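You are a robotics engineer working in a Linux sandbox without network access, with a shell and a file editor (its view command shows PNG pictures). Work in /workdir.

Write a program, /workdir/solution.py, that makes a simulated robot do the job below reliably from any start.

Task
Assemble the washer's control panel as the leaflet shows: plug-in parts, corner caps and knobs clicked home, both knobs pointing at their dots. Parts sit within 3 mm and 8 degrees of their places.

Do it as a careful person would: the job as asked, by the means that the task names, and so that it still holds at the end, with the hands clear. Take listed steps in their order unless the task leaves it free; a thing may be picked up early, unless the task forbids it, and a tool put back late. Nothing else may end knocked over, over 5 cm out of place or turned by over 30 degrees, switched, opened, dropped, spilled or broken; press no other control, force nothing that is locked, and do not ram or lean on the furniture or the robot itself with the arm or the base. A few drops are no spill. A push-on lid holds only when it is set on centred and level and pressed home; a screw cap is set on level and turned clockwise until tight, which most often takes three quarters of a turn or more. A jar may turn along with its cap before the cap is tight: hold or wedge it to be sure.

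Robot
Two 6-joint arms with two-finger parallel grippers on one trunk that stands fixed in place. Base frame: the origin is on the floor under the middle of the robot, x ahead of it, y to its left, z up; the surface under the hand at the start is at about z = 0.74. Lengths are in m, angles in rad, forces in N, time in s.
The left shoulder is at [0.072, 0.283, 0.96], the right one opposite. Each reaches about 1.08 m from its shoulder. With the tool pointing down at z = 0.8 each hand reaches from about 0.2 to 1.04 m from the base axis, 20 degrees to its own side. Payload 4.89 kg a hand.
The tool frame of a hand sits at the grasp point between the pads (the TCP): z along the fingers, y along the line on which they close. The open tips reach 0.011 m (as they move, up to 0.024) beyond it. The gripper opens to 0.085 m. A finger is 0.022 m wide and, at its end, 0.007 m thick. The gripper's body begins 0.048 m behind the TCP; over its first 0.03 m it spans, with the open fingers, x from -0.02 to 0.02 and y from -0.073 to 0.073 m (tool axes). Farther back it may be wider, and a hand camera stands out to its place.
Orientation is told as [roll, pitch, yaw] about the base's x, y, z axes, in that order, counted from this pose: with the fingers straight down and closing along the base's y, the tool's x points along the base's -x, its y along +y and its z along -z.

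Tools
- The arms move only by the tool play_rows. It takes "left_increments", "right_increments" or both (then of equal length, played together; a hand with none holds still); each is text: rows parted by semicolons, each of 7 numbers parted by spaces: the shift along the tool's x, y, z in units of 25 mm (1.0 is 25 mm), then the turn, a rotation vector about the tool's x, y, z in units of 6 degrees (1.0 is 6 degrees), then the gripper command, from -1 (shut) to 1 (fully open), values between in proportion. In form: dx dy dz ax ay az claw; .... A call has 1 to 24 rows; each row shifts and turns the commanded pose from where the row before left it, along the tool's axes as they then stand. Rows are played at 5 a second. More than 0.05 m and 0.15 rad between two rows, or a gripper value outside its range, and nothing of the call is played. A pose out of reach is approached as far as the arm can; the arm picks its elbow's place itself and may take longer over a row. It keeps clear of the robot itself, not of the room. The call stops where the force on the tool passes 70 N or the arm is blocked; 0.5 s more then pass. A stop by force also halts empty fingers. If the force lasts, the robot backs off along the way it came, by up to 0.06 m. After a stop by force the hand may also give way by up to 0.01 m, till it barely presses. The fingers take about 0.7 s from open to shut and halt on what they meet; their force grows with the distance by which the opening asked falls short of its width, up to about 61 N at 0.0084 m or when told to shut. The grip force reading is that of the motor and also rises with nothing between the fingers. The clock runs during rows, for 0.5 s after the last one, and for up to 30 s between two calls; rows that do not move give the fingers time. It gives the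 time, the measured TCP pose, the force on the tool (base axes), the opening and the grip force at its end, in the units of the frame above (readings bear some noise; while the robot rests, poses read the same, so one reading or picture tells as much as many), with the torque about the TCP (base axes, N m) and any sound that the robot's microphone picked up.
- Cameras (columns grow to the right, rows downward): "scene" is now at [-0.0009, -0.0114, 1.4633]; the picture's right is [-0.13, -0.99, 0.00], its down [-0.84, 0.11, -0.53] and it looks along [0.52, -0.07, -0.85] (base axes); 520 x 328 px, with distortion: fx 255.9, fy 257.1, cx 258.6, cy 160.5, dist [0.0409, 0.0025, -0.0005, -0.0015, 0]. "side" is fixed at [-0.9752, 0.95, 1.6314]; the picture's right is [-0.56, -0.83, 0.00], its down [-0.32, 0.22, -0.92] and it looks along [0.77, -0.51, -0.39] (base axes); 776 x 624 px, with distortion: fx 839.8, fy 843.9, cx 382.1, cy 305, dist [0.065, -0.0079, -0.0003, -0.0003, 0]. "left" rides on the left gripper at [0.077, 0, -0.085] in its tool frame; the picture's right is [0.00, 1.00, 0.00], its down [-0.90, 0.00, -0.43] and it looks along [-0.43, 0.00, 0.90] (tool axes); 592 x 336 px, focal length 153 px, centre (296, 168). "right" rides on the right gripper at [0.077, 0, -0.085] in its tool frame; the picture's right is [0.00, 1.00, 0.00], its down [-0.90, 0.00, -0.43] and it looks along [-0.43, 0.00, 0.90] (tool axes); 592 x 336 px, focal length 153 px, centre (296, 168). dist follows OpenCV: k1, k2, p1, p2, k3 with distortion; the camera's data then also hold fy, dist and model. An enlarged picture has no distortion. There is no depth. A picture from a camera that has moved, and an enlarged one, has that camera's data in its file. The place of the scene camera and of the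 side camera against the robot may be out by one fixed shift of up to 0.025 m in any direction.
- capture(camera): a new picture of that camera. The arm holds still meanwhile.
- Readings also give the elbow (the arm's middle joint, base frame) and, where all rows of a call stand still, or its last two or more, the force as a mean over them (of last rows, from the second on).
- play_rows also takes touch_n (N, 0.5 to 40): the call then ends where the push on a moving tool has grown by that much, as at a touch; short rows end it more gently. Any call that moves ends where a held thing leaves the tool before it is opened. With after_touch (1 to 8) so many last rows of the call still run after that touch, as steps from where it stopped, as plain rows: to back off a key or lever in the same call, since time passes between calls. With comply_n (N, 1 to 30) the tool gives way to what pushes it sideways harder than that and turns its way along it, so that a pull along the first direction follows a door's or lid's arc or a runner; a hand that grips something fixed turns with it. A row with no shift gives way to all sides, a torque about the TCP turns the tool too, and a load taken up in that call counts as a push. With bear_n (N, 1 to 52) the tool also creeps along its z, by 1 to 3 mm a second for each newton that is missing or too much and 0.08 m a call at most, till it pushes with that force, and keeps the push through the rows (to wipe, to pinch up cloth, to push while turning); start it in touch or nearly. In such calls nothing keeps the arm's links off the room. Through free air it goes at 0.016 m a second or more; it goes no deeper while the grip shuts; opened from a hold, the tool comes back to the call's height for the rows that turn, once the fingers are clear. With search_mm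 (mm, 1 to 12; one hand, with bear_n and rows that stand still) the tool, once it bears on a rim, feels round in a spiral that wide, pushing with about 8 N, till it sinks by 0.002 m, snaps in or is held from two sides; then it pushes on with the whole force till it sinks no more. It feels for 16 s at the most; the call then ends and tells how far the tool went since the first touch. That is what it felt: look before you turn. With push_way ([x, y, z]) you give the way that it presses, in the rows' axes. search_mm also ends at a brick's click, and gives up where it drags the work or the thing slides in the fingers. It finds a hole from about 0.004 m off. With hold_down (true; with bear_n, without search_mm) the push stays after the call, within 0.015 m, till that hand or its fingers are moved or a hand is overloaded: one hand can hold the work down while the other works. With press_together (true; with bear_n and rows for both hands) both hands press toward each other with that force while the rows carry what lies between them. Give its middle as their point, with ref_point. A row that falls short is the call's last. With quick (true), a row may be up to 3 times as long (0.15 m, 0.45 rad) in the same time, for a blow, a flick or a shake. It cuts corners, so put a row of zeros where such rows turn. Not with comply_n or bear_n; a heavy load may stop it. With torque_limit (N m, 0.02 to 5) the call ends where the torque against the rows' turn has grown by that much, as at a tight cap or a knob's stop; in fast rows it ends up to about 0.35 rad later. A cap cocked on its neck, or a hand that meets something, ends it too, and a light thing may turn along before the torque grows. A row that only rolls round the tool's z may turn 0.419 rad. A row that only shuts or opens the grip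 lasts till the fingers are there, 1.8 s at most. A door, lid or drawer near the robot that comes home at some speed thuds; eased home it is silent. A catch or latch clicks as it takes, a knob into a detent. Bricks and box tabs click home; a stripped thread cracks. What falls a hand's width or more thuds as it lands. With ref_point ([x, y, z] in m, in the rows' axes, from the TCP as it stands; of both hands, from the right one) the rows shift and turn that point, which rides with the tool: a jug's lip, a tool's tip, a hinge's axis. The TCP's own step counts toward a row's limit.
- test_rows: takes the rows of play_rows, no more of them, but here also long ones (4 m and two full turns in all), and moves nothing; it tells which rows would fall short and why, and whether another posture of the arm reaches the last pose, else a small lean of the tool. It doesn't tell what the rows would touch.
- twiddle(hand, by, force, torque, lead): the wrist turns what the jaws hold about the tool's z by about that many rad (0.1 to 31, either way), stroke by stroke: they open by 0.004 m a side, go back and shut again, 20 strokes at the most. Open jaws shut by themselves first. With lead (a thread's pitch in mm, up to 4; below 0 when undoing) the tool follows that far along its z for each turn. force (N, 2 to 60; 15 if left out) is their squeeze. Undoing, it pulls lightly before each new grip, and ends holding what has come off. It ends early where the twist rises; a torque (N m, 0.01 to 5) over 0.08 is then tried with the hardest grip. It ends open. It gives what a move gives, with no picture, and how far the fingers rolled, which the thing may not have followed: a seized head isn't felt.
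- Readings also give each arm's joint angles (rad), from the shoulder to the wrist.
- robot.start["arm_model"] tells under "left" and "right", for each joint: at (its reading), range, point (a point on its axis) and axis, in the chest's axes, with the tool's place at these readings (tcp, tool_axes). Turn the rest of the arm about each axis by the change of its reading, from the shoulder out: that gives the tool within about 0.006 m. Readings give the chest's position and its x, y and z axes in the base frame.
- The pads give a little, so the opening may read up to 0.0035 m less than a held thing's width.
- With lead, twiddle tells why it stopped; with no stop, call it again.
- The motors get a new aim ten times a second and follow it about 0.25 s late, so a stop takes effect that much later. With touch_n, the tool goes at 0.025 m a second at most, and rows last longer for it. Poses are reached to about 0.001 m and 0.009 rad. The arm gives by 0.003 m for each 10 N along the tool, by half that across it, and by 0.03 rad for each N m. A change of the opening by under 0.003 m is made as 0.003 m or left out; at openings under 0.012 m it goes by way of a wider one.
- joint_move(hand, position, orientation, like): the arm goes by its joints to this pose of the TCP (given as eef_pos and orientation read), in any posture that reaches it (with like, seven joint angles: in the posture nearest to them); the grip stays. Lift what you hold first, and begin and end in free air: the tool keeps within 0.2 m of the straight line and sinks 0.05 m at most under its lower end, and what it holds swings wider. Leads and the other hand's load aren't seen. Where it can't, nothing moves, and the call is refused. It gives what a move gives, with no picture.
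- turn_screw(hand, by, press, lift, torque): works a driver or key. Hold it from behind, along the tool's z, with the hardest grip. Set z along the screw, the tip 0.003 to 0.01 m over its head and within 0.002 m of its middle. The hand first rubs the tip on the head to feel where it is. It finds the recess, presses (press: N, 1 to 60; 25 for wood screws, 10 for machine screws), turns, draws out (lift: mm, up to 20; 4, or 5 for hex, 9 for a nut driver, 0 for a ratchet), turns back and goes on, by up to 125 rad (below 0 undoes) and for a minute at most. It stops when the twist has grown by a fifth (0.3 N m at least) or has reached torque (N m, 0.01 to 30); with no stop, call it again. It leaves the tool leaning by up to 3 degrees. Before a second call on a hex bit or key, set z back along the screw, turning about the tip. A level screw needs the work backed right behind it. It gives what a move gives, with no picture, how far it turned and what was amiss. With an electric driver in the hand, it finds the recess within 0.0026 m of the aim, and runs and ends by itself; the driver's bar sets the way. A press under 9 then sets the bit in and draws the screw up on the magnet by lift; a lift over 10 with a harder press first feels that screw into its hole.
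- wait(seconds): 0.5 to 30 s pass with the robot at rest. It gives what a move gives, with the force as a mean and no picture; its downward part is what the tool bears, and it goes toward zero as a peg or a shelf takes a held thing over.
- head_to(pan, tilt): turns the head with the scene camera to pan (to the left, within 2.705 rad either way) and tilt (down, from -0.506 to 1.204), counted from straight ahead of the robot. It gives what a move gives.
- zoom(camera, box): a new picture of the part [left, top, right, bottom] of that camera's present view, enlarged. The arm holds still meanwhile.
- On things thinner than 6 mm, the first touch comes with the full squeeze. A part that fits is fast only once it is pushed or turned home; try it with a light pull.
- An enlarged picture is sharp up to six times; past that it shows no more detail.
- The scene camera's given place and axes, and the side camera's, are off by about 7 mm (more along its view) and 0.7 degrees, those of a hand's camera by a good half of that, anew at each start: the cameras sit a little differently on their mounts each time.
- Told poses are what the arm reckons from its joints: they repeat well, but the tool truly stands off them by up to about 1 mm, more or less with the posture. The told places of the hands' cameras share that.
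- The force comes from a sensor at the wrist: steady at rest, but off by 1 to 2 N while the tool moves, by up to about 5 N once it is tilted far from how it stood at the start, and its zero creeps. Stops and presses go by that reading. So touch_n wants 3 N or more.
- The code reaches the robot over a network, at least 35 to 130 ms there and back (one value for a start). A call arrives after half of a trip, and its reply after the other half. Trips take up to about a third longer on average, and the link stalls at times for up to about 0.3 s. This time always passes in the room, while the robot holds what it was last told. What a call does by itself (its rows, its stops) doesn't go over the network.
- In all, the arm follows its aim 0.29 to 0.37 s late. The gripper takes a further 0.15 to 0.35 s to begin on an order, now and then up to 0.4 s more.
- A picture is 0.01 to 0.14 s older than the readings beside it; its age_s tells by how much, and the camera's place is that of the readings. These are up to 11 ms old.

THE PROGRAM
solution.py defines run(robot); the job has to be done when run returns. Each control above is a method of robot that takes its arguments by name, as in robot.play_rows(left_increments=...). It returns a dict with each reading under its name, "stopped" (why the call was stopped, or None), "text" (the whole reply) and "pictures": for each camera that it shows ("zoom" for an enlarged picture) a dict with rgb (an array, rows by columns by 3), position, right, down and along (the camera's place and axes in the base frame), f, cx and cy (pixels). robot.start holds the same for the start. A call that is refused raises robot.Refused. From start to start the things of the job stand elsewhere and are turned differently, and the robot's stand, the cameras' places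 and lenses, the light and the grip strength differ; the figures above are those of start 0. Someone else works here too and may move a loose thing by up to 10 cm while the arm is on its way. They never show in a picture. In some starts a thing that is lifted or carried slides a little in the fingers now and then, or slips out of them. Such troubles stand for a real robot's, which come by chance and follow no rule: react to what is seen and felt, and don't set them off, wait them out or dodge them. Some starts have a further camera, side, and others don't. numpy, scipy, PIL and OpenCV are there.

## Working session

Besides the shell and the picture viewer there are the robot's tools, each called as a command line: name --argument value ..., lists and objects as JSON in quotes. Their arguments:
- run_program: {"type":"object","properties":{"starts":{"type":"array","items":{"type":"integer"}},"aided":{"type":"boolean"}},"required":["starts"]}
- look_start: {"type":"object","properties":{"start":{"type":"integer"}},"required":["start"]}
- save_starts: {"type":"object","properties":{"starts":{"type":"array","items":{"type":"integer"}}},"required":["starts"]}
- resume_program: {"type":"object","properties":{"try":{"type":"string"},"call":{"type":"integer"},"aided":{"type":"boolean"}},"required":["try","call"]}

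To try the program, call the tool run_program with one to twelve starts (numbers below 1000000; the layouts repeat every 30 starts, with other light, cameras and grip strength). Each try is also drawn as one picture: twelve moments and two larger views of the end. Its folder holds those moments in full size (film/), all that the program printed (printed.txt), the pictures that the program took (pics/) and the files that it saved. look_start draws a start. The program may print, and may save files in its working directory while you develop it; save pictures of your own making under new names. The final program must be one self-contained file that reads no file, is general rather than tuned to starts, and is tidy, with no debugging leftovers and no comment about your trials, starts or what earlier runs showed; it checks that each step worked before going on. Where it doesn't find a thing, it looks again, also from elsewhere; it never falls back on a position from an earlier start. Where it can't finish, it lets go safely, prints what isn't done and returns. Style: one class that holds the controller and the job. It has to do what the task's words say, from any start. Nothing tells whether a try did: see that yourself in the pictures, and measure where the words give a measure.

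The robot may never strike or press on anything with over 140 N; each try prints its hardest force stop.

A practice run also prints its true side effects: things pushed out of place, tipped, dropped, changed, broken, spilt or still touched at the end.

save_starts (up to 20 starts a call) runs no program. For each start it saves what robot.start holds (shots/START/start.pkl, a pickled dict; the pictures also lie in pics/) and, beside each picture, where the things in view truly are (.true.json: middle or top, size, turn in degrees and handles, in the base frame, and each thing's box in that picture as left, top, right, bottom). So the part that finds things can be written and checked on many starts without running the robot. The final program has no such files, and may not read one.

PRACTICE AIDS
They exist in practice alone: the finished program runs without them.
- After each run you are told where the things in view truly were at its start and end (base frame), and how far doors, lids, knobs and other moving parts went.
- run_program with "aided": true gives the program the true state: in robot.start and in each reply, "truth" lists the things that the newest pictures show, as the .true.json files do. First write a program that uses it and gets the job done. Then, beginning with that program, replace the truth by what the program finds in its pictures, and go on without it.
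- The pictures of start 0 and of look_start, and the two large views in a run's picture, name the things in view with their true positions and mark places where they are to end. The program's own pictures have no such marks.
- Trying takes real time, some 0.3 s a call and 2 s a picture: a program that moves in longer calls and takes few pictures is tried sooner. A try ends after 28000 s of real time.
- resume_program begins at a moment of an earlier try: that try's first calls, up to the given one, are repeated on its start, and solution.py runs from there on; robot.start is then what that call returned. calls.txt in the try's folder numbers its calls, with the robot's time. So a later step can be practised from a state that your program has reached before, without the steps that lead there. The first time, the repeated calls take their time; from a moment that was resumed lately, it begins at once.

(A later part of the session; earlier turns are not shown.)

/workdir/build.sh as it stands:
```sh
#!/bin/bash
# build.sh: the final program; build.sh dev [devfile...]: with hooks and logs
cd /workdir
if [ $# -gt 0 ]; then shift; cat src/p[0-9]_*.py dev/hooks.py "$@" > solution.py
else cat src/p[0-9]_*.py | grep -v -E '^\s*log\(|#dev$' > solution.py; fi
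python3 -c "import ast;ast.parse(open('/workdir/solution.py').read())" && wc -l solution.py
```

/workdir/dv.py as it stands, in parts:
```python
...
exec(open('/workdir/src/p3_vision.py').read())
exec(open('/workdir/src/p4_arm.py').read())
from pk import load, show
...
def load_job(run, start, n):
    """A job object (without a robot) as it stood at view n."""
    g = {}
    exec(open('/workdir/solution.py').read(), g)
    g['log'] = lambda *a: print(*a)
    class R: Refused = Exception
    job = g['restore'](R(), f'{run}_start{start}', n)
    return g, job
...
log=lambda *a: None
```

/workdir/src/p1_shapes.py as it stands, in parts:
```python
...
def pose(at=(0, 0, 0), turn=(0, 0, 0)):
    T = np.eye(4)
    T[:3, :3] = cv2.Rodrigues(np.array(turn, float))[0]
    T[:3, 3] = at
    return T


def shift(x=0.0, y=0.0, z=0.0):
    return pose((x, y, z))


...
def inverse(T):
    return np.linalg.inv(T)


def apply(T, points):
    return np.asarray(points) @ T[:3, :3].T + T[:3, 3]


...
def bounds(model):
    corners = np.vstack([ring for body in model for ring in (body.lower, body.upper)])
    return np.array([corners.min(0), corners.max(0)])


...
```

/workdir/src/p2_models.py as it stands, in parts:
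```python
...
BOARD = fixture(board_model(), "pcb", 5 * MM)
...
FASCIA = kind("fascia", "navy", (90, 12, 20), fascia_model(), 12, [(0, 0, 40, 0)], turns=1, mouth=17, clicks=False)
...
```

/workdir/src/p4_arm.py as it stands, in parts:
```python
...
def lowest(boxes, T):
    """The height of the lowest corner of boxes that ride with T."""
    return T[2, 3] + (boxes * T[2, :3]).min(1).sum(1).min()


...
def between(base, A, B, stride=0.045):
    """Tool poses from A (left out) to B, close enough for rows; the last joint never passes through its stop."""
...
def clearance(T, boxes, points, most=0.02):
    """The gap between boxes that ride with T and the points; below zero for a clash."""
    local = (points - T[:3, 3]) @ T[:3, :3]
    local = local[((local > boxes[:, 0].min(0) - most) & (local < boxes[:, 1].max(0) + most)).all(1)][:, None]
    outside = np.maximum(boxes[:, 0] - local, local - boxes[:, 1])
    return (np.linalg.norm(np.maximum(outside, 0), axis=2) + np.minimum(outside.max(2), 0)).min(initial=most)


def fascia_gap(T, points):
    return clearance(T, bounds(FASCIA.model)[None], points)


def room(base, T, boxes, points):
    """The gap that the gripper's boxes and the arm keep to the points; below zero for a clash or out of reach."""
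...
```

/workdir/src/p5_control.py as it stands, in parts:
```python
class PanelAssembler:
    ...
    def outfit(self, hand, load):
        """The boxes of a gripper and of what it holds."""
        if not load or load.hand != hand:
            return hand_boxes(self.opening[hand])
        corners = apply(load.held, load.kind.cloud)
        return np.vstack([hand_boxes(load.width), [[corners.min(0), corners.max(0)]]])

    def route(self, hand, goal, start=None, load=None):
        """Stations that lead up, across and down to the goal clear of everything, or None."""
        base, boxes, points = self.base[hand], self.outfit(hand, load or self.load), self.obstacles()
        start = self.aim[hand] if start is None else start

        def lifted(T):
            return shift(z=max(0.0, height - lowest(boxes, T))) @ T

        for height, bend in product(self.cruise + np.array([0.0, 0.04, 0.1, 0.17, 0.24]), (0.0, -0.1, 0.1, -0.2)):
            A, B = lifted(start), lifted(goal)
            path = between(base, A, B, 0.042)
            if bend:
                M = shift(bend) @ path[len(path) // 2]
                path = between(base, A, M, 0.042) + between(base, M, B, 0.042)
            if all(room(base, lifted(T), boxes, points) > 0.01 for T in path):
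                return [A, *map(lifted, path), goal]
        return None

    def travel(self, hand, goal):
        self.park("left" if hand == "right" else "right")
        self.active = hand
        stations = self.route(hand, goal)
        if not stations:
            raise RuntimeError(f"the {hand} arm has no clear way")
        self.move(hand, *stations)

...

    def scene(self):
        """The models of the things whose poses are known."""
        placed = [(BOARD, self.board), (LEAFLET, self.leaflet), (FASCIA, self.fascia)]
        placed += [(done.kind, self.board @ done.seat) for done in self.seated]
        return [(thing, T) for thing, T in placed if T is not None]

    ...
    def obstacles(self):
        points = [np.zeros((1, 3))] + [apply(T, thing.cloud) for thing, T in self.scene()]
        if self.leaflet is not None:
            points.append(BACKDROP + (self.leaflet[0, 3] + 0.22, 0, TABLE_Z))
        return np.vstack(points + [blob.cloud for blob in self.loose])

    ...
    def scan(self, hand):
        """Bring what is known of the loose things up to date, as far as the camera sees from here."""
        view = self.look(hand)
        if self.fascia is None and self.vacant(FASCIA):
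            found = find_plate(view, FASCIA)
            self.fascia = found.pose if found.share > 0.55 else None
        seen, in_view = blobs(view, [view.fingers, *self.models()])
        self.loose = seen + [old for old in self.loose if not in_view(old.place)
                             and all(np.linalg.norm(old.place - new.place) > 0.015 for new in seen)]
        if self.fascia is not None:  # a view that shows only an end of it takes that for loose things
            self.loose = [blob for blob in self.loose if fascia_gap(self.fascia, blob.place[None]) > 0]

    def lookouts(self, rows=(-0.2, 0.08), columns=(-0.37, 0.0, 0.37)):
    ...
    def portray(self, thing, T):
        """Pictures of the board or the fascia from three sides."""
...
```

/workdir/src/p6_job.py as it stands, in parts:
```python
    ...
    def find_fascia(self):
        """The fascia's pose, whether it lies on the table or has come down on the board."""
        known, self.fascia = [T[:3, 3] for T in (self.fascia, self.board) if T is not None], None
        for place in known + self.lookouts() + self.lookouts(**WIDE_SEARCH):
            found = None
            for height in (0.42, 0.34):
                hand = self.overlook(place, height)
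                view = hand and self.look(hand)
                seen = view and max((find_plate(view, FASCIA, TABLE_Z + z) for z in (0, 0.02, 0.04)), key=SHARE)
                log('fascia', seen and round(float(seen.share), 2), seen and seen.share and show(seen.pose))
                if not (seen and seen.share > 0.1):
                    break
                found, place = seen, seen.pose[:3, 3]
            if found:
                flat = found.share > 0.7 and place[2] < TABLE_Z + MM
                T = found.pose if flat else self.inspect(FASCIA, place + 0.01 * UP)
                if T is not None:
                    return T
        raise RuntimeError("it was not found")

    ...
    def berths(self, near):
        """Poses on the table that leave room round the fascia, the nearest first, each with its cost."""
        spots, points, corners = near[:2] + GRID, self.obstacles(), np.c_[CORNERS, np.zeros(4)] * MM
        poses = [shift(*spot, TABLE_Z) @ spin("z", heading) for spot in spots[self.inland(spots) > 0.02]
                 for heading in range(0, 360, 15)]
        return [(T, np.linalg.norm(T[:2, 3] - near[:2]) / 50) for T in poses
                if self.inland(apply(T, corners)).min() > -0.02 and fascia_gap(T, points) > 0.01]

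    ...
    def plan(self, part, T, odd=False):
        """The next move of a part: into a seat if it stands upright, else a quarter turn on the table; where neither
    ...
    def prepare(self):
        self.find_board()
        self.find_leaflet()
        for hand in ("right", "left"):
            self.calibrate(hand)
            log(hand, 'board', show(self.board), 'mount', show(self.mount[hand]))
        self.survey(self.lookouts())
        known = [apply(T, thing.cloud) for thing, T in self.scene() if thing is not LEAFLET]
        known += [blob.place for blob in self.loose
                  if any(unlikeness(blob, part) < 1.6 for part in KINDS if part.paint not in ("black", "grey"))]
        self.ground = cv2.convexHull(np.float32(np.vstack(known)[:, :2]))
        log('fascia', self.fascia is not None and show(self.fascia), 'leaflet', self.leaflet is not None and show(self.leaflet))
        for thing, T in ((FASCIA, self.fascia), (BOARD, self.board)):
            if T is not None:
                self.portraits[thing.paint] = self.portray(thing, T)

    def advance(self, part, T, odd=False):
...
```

```bash
cd /workdir && grep -n "def blobs" -A48 src/p3_vision.py && cat dev/hooks.py && ls
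```

```text
248:def blobs(view, scene):
249-    """What stands out from the table where the things of the scene do not hide it, and a test of whether a place
250-    was in plain view."""
251-    pixel = 1.5 * MM
252-    colours, valid, places = top_view(view, TABLE_Z + 0.012, pixel)
253-    eye, origin, hidden = view.camera[:3, 3], places[0, 0], np.zeros(valid.shape, np.uint8)
254-    for model, T in scene:
255-        for body in model:
256-            way = apply(T, np.vstack([body.lower, body.upper])) - eye
257-            shadow = (eye + way * (origin - eye)[2] / np.minimum(way[:, 2:], -0.02) - origin) / pixel
258-            cv2.fillConvexPoly(hidden, cv2.convexHull(np.int32(shadow[:, 1::-1].round())), 1)
259-    plain = cv2.erode(np.uint8(valid), np.ones((25, 25), np.uint8), borderValue=0) & (1 - hidden)
260-    plain &= (np.linalg.norm((places - eye)[..., :2], axis=2) < 0.72 * (eye - origin)[2]) & (places[..., 0] > 0.2)
261-    valid &= cv2.dilate(hidden, np.ones((5, 5), np.uint8)) == 0
262-
263-    def in_view(place):
264-        return bool(plain[tuple(np.clip(np.int32((place - origin)[:2] / pixel), 0, np.array(plain.shape) - 1))])
265-
266-    if valid.sum() < 500:
267-        return [], lambda place: False
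268-    toned = tones(colours)
269-    toned -= np.median(toned[valid], axis=0)
270-    coarse = np.uint8(np.clip((toned * valid[..., None])[::2, ::2] * 100 + 128, 0, 255))
271-    ground = cv2.resize(cv2.medianBlur(coarse, 33), valid.shape[::-1]) / 100 - 1.28
272-    contrast = np.linalg.norm((toned - ground) * (1, 1, 0.5), axis=2) * valid
273-    mask = cv2.morphologyEx(np.uint8(contrast > 0.19), cv2.MORPH_CLOSE, np.ones((3, 3), np.uint8))
274-    count, labels, stats, _ = cv2.connectedComponentsWithStats(
275-        cv2.morphologyEx(mask, cv2.MORPH_OPEN, np.ones((3, 3), np.uint8)))
276-    found = []
277-    for label in range(1, count):
278-        if stats[label, 4] * pixel ** 2 > 90e-6 and stats[label, 2:4].max() * pixel < 0.12:
279-            within = labels == label
280-            core = within & (contrast >= np.median(contrast[within]))
281-            rim = places[within & (cv2.erode(np.uint8(within), np.ones((3, 3), np.uint8)) == 0)][::3]
282-            found.append(Bag(place=places[within].mean(0), area=within.sum() * pixel ** 2,
283-                             tone=np.median(toned[core], axis=0) + tones(PAINT["table"]),
284-                             cloud=np.vstack([rim + z * UP for z in (-0.008, 0.006, 0.02)])))
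285-    return [blob for blob in found if in_view(blob.place)], in_view
286-
287-
288-def usual_area(part):
289-    length, width, height = part.size
290-    return length * (width + height) * (0.59 if part.round else 0.78)
291-
292-
293-def unlikeness(blob, part):
294-    """How far a blob's colour and size are from a part's."""
295-    own = tones(PAINT[part.paint])
296-    leeway = 0.1 + 0.1 * np.linalg.norm(own[:2])


# ---- development hooks (never part of the final program)
import pickle, sys, time, traceback
_look = PanelAssembler.look
_count = [0]
_calls = [0]
_job = [None]
class _Counting:
    def __init__(self, robot): self._r = robot
    def __getattr__(self, name):
        f = getattr(self._r, name)
        if name in ('start', 'Refused'): return f
        def call(*a, **k):
            _calls[0] += 1
            r = f(*a, **k)
            j = _job[0]
            if name == 'play_rows' and j is not None:
                hand = 'left' if 'left_increments' in k else 'right'
                with open('motion.txt', 'a') as o:
                    A = j.aim[hand] @ DOWN  # (aim before the call)
                    print(_calls[0], r['clock'], hand, *np.round(A[:3, 3], 5), *np.round(Rotation.from_matrix(A[:3, :3]).as_euler('xyz'), 4), *r[hand + '_eef_pos'], *r[hand + '_orientation'],
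                          *r[hand + '_contact_force'], r[hand + '_grip_width'], int(bool(r['stopped'])), file=o)
            return r
        return call
def _named(x):
    if isinstance(x, Bag) and 'kind' in vars(x): return Bag(**{**vars(x), 'kind': x.kind.name})
    if isinstance(x, list): return [_named(y) for y in x]
    return x
def _unnamed(x):
    if isinstance(x, Bag) and 'kind' in vars(x): return Bag(**{**vars(x), 'kind': next(k for k in KINDS if k.name == x.kind)})
    if isinstance(x, list): return [_unnamed(y) for y in x]
    return x
def restore(robot, folder, n):
    """The job as it stood at view n of an earlier try."""
    job = PanelAssembler.__new__(PanelAssembler)
    d = pickle.load(open('/workdir/runs/%s/v%03d.pkl' % (folder, n), 'rb'))
    vars(job).update({k: _unnamed(v) for k, v in d['state'].items()})
    def old(n, plate, stand):
        d = pickle.load(open('/workdir/runs/%s/v%03d.pkl' % (folder, n), 'rb')); rgb = d['rgb'].astype(np.float32)
        return Bag(n=n, plate=plate, stand=stand, hand=d['hand'], camera=d['camera'], tool=d['tool'], f=d['f'], centre=d['centre'], rgb=rgb,
                   smooth=cv2.GaussianBlur(rgb, (0, 0), 0.8), size=np.array(rgb.shape[1::-1]), fingers=(finger_model(d['width']), d['tool']))
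    job.portraits = {k: [old(*v) for v in vs] for k, vs in job.portraits.items()}
    if job.load: job.latest = job.load
    vars(job).setdefault('setbacks', 0)
    job.robot = _Counting(robot); _job[0] = job; _calls[0] = d['call']; _count[0] = n + 1
    return job
def _saving_look(self, hand, *a, **k):
    view = _look(self, hand, *a, **k)
    view.n = _count[0]
    caller = '/'.join(f.name for f in traceback.extract_stack()[-4:-1])
    state = {k: _named(v) for k, v in vars(self).items() if k not in ('robot', 'portraits')}
    state['portraits'] = {k: [(v.n, v.plate, v.stand) for v in vs] for k, vs in self.portraits.items()}
    state['now'] = {k: v for k, v in self.now.items() if k != 'pictures'}
    pickle.dump(dict(rgb=view.rgb.astype(np.uint8), camera=view.camera, tool=view.tool, f=view.f, centre=view.centre, hand=hand,
                     width=self.now[hand + '_grip_width'], tag=caller, board=self.board, leaflet=self.leaflet, clock=self.now['clock'],
                     load=self.load and (self.load.kind.name, self.load.held), seated=[(p.kind.name, p.seat) for p in self.seated],
                     state=state, call=_calls[0]),
                open('v%03d.pkl' % _count[0], 'wb'))
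    _count[0] += 1
    return view
PanelAssembler.look = _saving_look
def show(T):
    return '%s %s' % (np.round(T[:3, 3] * 1000, 1), np.round(np.degrees(turn_of(T)), 1))
_init = PanelAssembler.__init__
def _init2(self, robot):
    _job[0] = self; _init(self, _Counting(robot))
PanelAssembler.__init__ = _init2
def log(*a):
    with open('log.txt', 'a') as f: print('%6.1f c%d' % (_job[0].now['clock'], _calls[0]), *a, file=f)
ba0.py
blobs.pkl
build.sh
dev
devlib.py
dv.py
endcheck.py
ex1.py
ex2.py
ex3.py
ex4.py
fallen.pkl
final_035.py
geo.py
geo1.pkl
geo1.py
geo2.py
geo3.py
geo4.py
he0.npy
he0L.npy
lg.sh
lint.py
mont.py
pics
pk.py
pushes.py
runs
shots
slips.py
slips2.py
solution.py
src
src_bak1
src_bak2
src_bak3
src_bak4
src_bak5
src_bak6
src_bak7
src_bak8
start0
t1.py
t10.py
t11.py
t12.py
t13.py
t14.py
t15.py
t16.py
t17.py
t18.py
t19.py
t2.py
t20.py
t21.py
t22.py
t23.py
t24.py
t25.py
t26.py
t27.py
t3.py
t4.py
t5.py
t6.py
t7.py
t8.py
t9.py
v
```

```bash
cd /workdir && python3 - <<'EOF'
import re
p='src/p5_control.py'; s=open(p).read()
old=s[s.index('    def route(self, hand, goal'):s.index('    def travel(self, hand, goal)')]
new='''    def route(self, hand, goal, start=None, load=None):
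        """Stations that lead up, across and down to the goal clear of everything, or None. From table to table a small
        part is carried low where there is room, so that it does not bounce far should it fall."""
        load, start = load or self.load, self.aim[hand] if start is None else start
        base, boxes, points = self.base[hand], self.outfit(hand, load), self.obstacles()
        ways = list(product((0.0, 0.04, 0.1, 0.17, 0.24), (0.0, -0.1, 0.1, -0.2)))
        if load and load.hand == hand and load.seat is None and load.kind is not FASCIA:
            ways = [(-0.06, 0.0), (-0.035, 0.0), *ways]

        def lifted(T):
            return shift(z=max(0.0, self.cruise + rise - lowest(boxes, T))) @ T

        for rise, bend in ways:
            A, B = lifted(start), lifted(goal)
            path = between(base, A, B, 0.042)
            if bend:
                M = shift(bend) @ path[len(path) // 2]
                path = between(base, A, M, 0.042) + between(base, M, B, 0.042)
            if all(room(base, lifted(T), boxes, points) > 0.01 for T in [A] * (rise < 0) + path):
                if start is self.aim[hand] and load and load.hand == hand: log('    route', rise, bend)  #dev
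                return [A, *map(lifted, path), goal]
        return None

'''
s=s.replace(old,new)
old='''        if self.fascia is not None:  # a view that shows only an end of it takes that for loose things
            self.loose = [blob for blob in self.loose if fascia_gap(self.fascia, blob.place[None]) > 0]
'''
new='''        for thing, T in self.plates():  # the ends of a plate that was not yet placed right pass for loose things
            self.loose = [blob for blob in self.loose if plate_gap(thing, T, blob.place[None]) > 0]
'''
assert old in s; s=s.replace(old,new)
old='''    def scene(self):
        """The models of the things whose poses are known."""
'''
new='''    def plates(self):
        """The fascia, while it is known to lie on the table, and the board, each with its pose."""
        return [(thing, T) for thing, T in ((FASCIA, self.fascia), (BOARD, self.board)) if T is not None]

    def scene(self):
        """The models of the things whose poses are known."""
'''
assert old in s; s=s.replace(old,new)
open(p,'w').write(s)
p='src/p4_arm.py'; s=open(p).read()
old='''def fascia_gap(T, points):
    return clearance(T, bounds(FASCIA.model)[None], points)
'''
new='''def plate_gap(thing, T, points):
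    return clearance(T, bounds(thing.model)[None], points)
'''
assert old in s; s=s.replace(old,new); open(p,'w').write(s)
p='src/p6_job.py'; s=open(p).read()
s=s.replace('fascia_gap(T, points) > 0.01','plate_gap(FASCIA, T, points) > 0.01')
old='''        for thing, T in ((FASCIA, self.fascia), (BOARD, self.board)):
            if T is not None:
                self.portraits[thing.paint] = self.portray(thing, T)
'''
new='''        for thing, T in self.plates():
            self.portraits[thing.paint] = self.portray(thing, T)
'''
assert old in s; s=s.replace(old,new)
old='''        known, self.fascia = [T[:3, 3] for T in (self.fascia, self.board) if T is not None], None
'''
new='''        known, self.fascia = [T[:3, 3] for _, T in self.plates()], None
'''
assert old in s; s=s.replace(old,new)
open(p,'w').write(s)
EOF
grep -n "fascia_gap" src/*.py; ./build.sh dev; cat lg.sh; cat t27.py | head -60; grep -n "def load_job" -A25 dv.py
```

```text
1846 solution.py
#!/bin/bash
# lg.sh run start [from-pattern]: compact log
f=runs/$1_start$2/log.txt
sed -n "/${3:-.}/,\$p" $f | grep -v -e 'None.*TOUCH' -e ' put ' -e gripped | sed -e 's/  */ /g' -e 's/\[ /[/g' -e 's/ \]/]/g' -e 's/stopped in row [0-9]* ([a-z]* hand)://' | cut -c1-${W:-170}
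from dv import *
import re,sys
from multiprocessing import Pool
from collections import Counter
def case(folder):
    run,start=folder.split('/')[-1].split('_start')
    lines=open(folder+'/log.txt').read().split('\n')
    n=int(re.search(r'pick (\d+)',next(l for l in lines if ' pick ' in l)).group(1))
    g,job=load_job(run,start,n); base_loose=list(job.loose); fas=job.fascia; pts=job.obstacles()
    tree=cKDTree(pts[:,:2]); rng=np.random.default_rng(int(start)); K={k.name:k for k in g['KINDS']}
    homes=[b.place for b in base_loose if job.inland([b.place])[0]>-0.001]
    res=Counter(); bad=[]; done=0
    while done<int(sys.argv[1]):
        part=K[rng.choice(['blue relay','fuse','display','buzzer','white button','corner cap','knob'])]
        a=rng.uniform(0,6.28); spot=homes[rng.integers(len(homes))][:2]+rng.uniform(0.03,0.1)*np.array([np.cos(a),np.sin(a)])
        if spot[0]<0.23 or tree.query(spot)[0]<part.radius+0.015: continue
        lying=part.name in('blue relay','fuse','display')
        T=T1=g['resting'](part,spin('z',rng.uniform(0,360))@spin('x',90*lying),spot); trail=[]; done+=1
        try:
            for moves in range(5):
                job.loose=list(base_loose); job.fascia=fas; m=job.plan(part,T); trail.append(m.style)
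                if m.seat is not None: break
                T=shift(z=-m.hover)@m.goal
            else: trail.append('LOOP')
        except RuntimeError: trail.append('FAIL')
        res[len(trail) if trail[-1]=='plumb' else trail[-1]]+=1
        if trail[-1]!='plumb': bad.append((part.name,np.round(spot,3).tolist(),trail))
    return f'{start} L{int(start)%30}',dict(res),bad
seen={}
for f in sorted(glob.glob('runs/0[23]*_start*')):
    if os.path.exists(f+'/log.txt') and f[5:8] in ('025','029','031','037') and ' pick ' in open(f+'/log.txt').read(): seen[int(f.split('start')[1])%30]=f
with Pool(2) as p:
    for r in p.imap(case,[seen[k] for k in sorted(seen)]): print(*r,flush=True)
34:def load_job(run, start, n):
35-    """A job object (without a robot) as it stood at view n."""
36-    g = {}
37-    exec(open('/workdir/solution.py').read(), g)
38-    g['log'] = lambda *a: print(*a)
39-    class R: Refused = Exception
40-    job = g['restore'](R(), f'{run}_start{start}', n)
41-    return g, job
42-def one(run,start,n):
43-    f=f'/workdir/runs/{run}_start{start}/v{n:03d}.pkl'
44-    d=pickle.load(open(f,'rb')); rgb=d.pop('rgb').astype(np.float32)
45-    return Bag(**d,rgb=rgb,smooth=cv2.GaussianBlur(rgb,(0,0),0.8),size=np.array(rgb.shape[1::-1]),fingers=(finger_model(d['width']),d['tool']),n=n,file=f)
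46-def grid(ims,cols=2,path='v/a.png'):
47-    ims=list(ims)
48-    while len(ims)%cols: ims.append(ims[0]*0)
49-    cv2.imwrite('/workdir/'+path,np.vstack([np.hstack(ims[i:i+cols]) for i in range(0,len(ims),cols)]))
50-log=lambda *a: None
```

```bash
cd /workdir && grep -n "PLAN\|TROUBLE" runs/038_start134/log.txt | cut -c1-170 | sed -n 1,24p; ls runs/038_start134/v*.pkl | wc -l
```

```text
6: 208.0 c113 PLAN yellow relay plumb left [362.4 374.1 748.5] [53.5 89.5 89.5] -> [401.1 219.6 748.5] [70.1 68.  68. ] score 16.7 w 20.0 +9.0
14: 238.4 c128 PLAN yellow relay tipping right [402.2 219.2 748.5] [69.9 68.2 68.2] -> [413.2 219.  740. ] [ -0.    0.  178.6] score 13.5 w 20.0 +9.0
22: 290.8 c149 PLAN yellow relay plumb left [413.3 220.3 740. ] [  0.    0.  178.7] -> [546.6 205.8 752.3] [  0.    0.  155.6] score 10.8 w 17.0 +9.0
49: 335.9 c182 PLAN orange relay plumb left [592.1 276.3 748.5] [60.7 81.3 81.3] -> [412.1 196.3 748.5] [60.7 81.3 81.3] score 16.6 w 20.0 +9.0
57: 368.5 c198 PLAN orange relay tipping left [412.7 197.5 748.5] [60.5 81.5 81.5] -> [423.3 200.6 740. ] [  0.    0.  -13.1] score 15.9 w 20.0 +9.0
65: 395.8 c212 PLAN orange relay plumb left [422.7 198.9 740. ] [  0.    0.  166.9] -> [498.   25.5 752.3] [ 0.   0.  65.3] score 9.7 w 17.0 +9.0
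100: 447.0 c248 TROUBLE orange relay it does not sit right
103: 473.4 c265 PLAN orange relay odd left [498.5  25.7 755.2] [   8.2   11.  -113.8] -> [ 378.3 -116.5  740. ] [-0.   0.   5.7] score 31.4 w 17.1 +9.0
111: 524.6 c286 PLAN orange relay plumb right [ 397.6 -139.   748.5] [ 73.9 -61.6 -61.6] -> [ 376.5 -157.2  748.5] [77.5 54.6 54.6] score 15.7 w 22.0 +9.0
119: 556.4 c300 PLAN orange relay tipping right [ 376.9 -157.6  748.5] [77.4 54.7 54.7] -> [ 547.2 -181.2  740. ] [   0.     0.  -139.5] score 15.4 w 20.0 +9.0
127: 581.7 c314 PLAN orange relay plumb right [ 547.4 -180.7  740. ] [ 0.   0.  40.6] -> [498.8  25.  752.3] [ 0.   0.  65.5] score 9.0 w 17.0 +9.0
136: 597.7 c326 TROUBLE orange relay the board is no longer where it was
142: 658.5 c358 PLAN orange relay odd right [ 548.1 -180.1  740.7] [ 0.  -0.1 40.7] -> [ 548.1 -180.1  740. ] [ 0.  -0.  70.7] score 33.0 w 20.0 +7.7
150: 698.7 c375 PLAN blue relay tipping left [566.3 352.  748.5] [  16.5 -118.8 -118.8] -> [423.3 202.6 740. ] [ -0.    0.  105.8] score 16.0 w 20.0 +9.0
158: 726.6 c390 PLAN blue relay plumb left [423.6 201.9 740. ] [  0.   0. 106.] -> [541.8 119.9 752.3] [ 0.   0.  66.3] score 8.6 w 17.0 +9.0
185: 778.0 c425 PLAN orange relay plumb right [ 548.5 -180.1  740. ] [ 0.   0.  71.5] -> [491.5   6.4 752.3] [ 0.   0.  66.2] score 9.8 w 17.0 +9.0
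217: 828.1 c460 PLAN buzzer plumb left [447.3 356.  740. ] [0. 0. 0.] -> [407.3 216.  740. ] [0. 0. 0.] score 16.8 w 18.0 +9.0
225: 848.5 c473 PLAN buzzer plumb left [408.3 214.9 740. ] [0. 0. 0.] -> [408.3 214.9 740. ] [  0.   0. -30.] score 16.7 w 18.0 +9.0
233: 869.3 c486 PLAN buzzer plumb left [409.6 213.7 740. ] [0. 0. 0.] -> [409.6 213.7 740. ] [  0.   0. -30.] score 16.7 w 18.0 +9.0
241: 891.0 c500 PLAN buzzer plumb left [411.4 212.  740. ] [0. 0. 0.] -> [411.4 212.  740. ] [  0.   0. -30.] score 16.7 w 18.0 +9.0
249: 911.0 c512 PLAN buzzer plumb left [412.  211.9 740. ] [0. 0. 0.] -> [412.  211.9 740. ] [  0.   0. -30.] score 16.7 w 18.0 +9.0
257: 930.7 c524 PLAN buzzer plumb left [411.4 211.9 740. ] [0. 0. 0.] -> [411.4 211.9 740. ] [  0.   0. -30.] score 16.7 w 18.0 +9.0
265: 951.2 c537 PLAN buzzer plumb left [411.2 212.  740. ] [0. 0. 0.] -> [411.2 212.  740. ] [  0.   0. -30.] score 16.7 w 18.0 +9.0
273: 978.7 c552 PLAN fuse leaning left [331.8 414.9 745.5] [  29.3 -110.6 -110.6] -> [526.3 293.5 745.5] [  0.4 127.1 127.1] score 16.7 w 22.0 +9.0
260
```

```bash
cd /workdir && cat > t28.py <<'EOF'
from dv import *
g,job=load_job('038','134',224)
K={k.name:k for k in g['KINDS']}
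print(len(job.loose))
T=shift(0.4083,0.2149,0.74)
job.loose=[b for b in job.loose if np.linalg.norm(b.place[:2]-T[:2,3])>0.02]
m=job.plan(K['buzzer'],T); print('before',m.seat is not None)
for b in job.loose:
    gap=g['plate_gap'](g['BOARD'],job.board,b.place[None])
    if gap<0.02: print(np.round(apply(inverse(job.board),b.place)*1000), round(gap*1000,1))
for thing,P in job.plates():
    job.loose=[b for b in job.loose if g['plate_gap'](thing,P,b.place[None])>0]
print(len(job.loose))
m=job.plan(K['buzzer'],T); print('after',m.seat is not None)
EOF
python3 t28.py
```

```text
18
before False
[144.  -0.  12.] -5.8
16
after True
```

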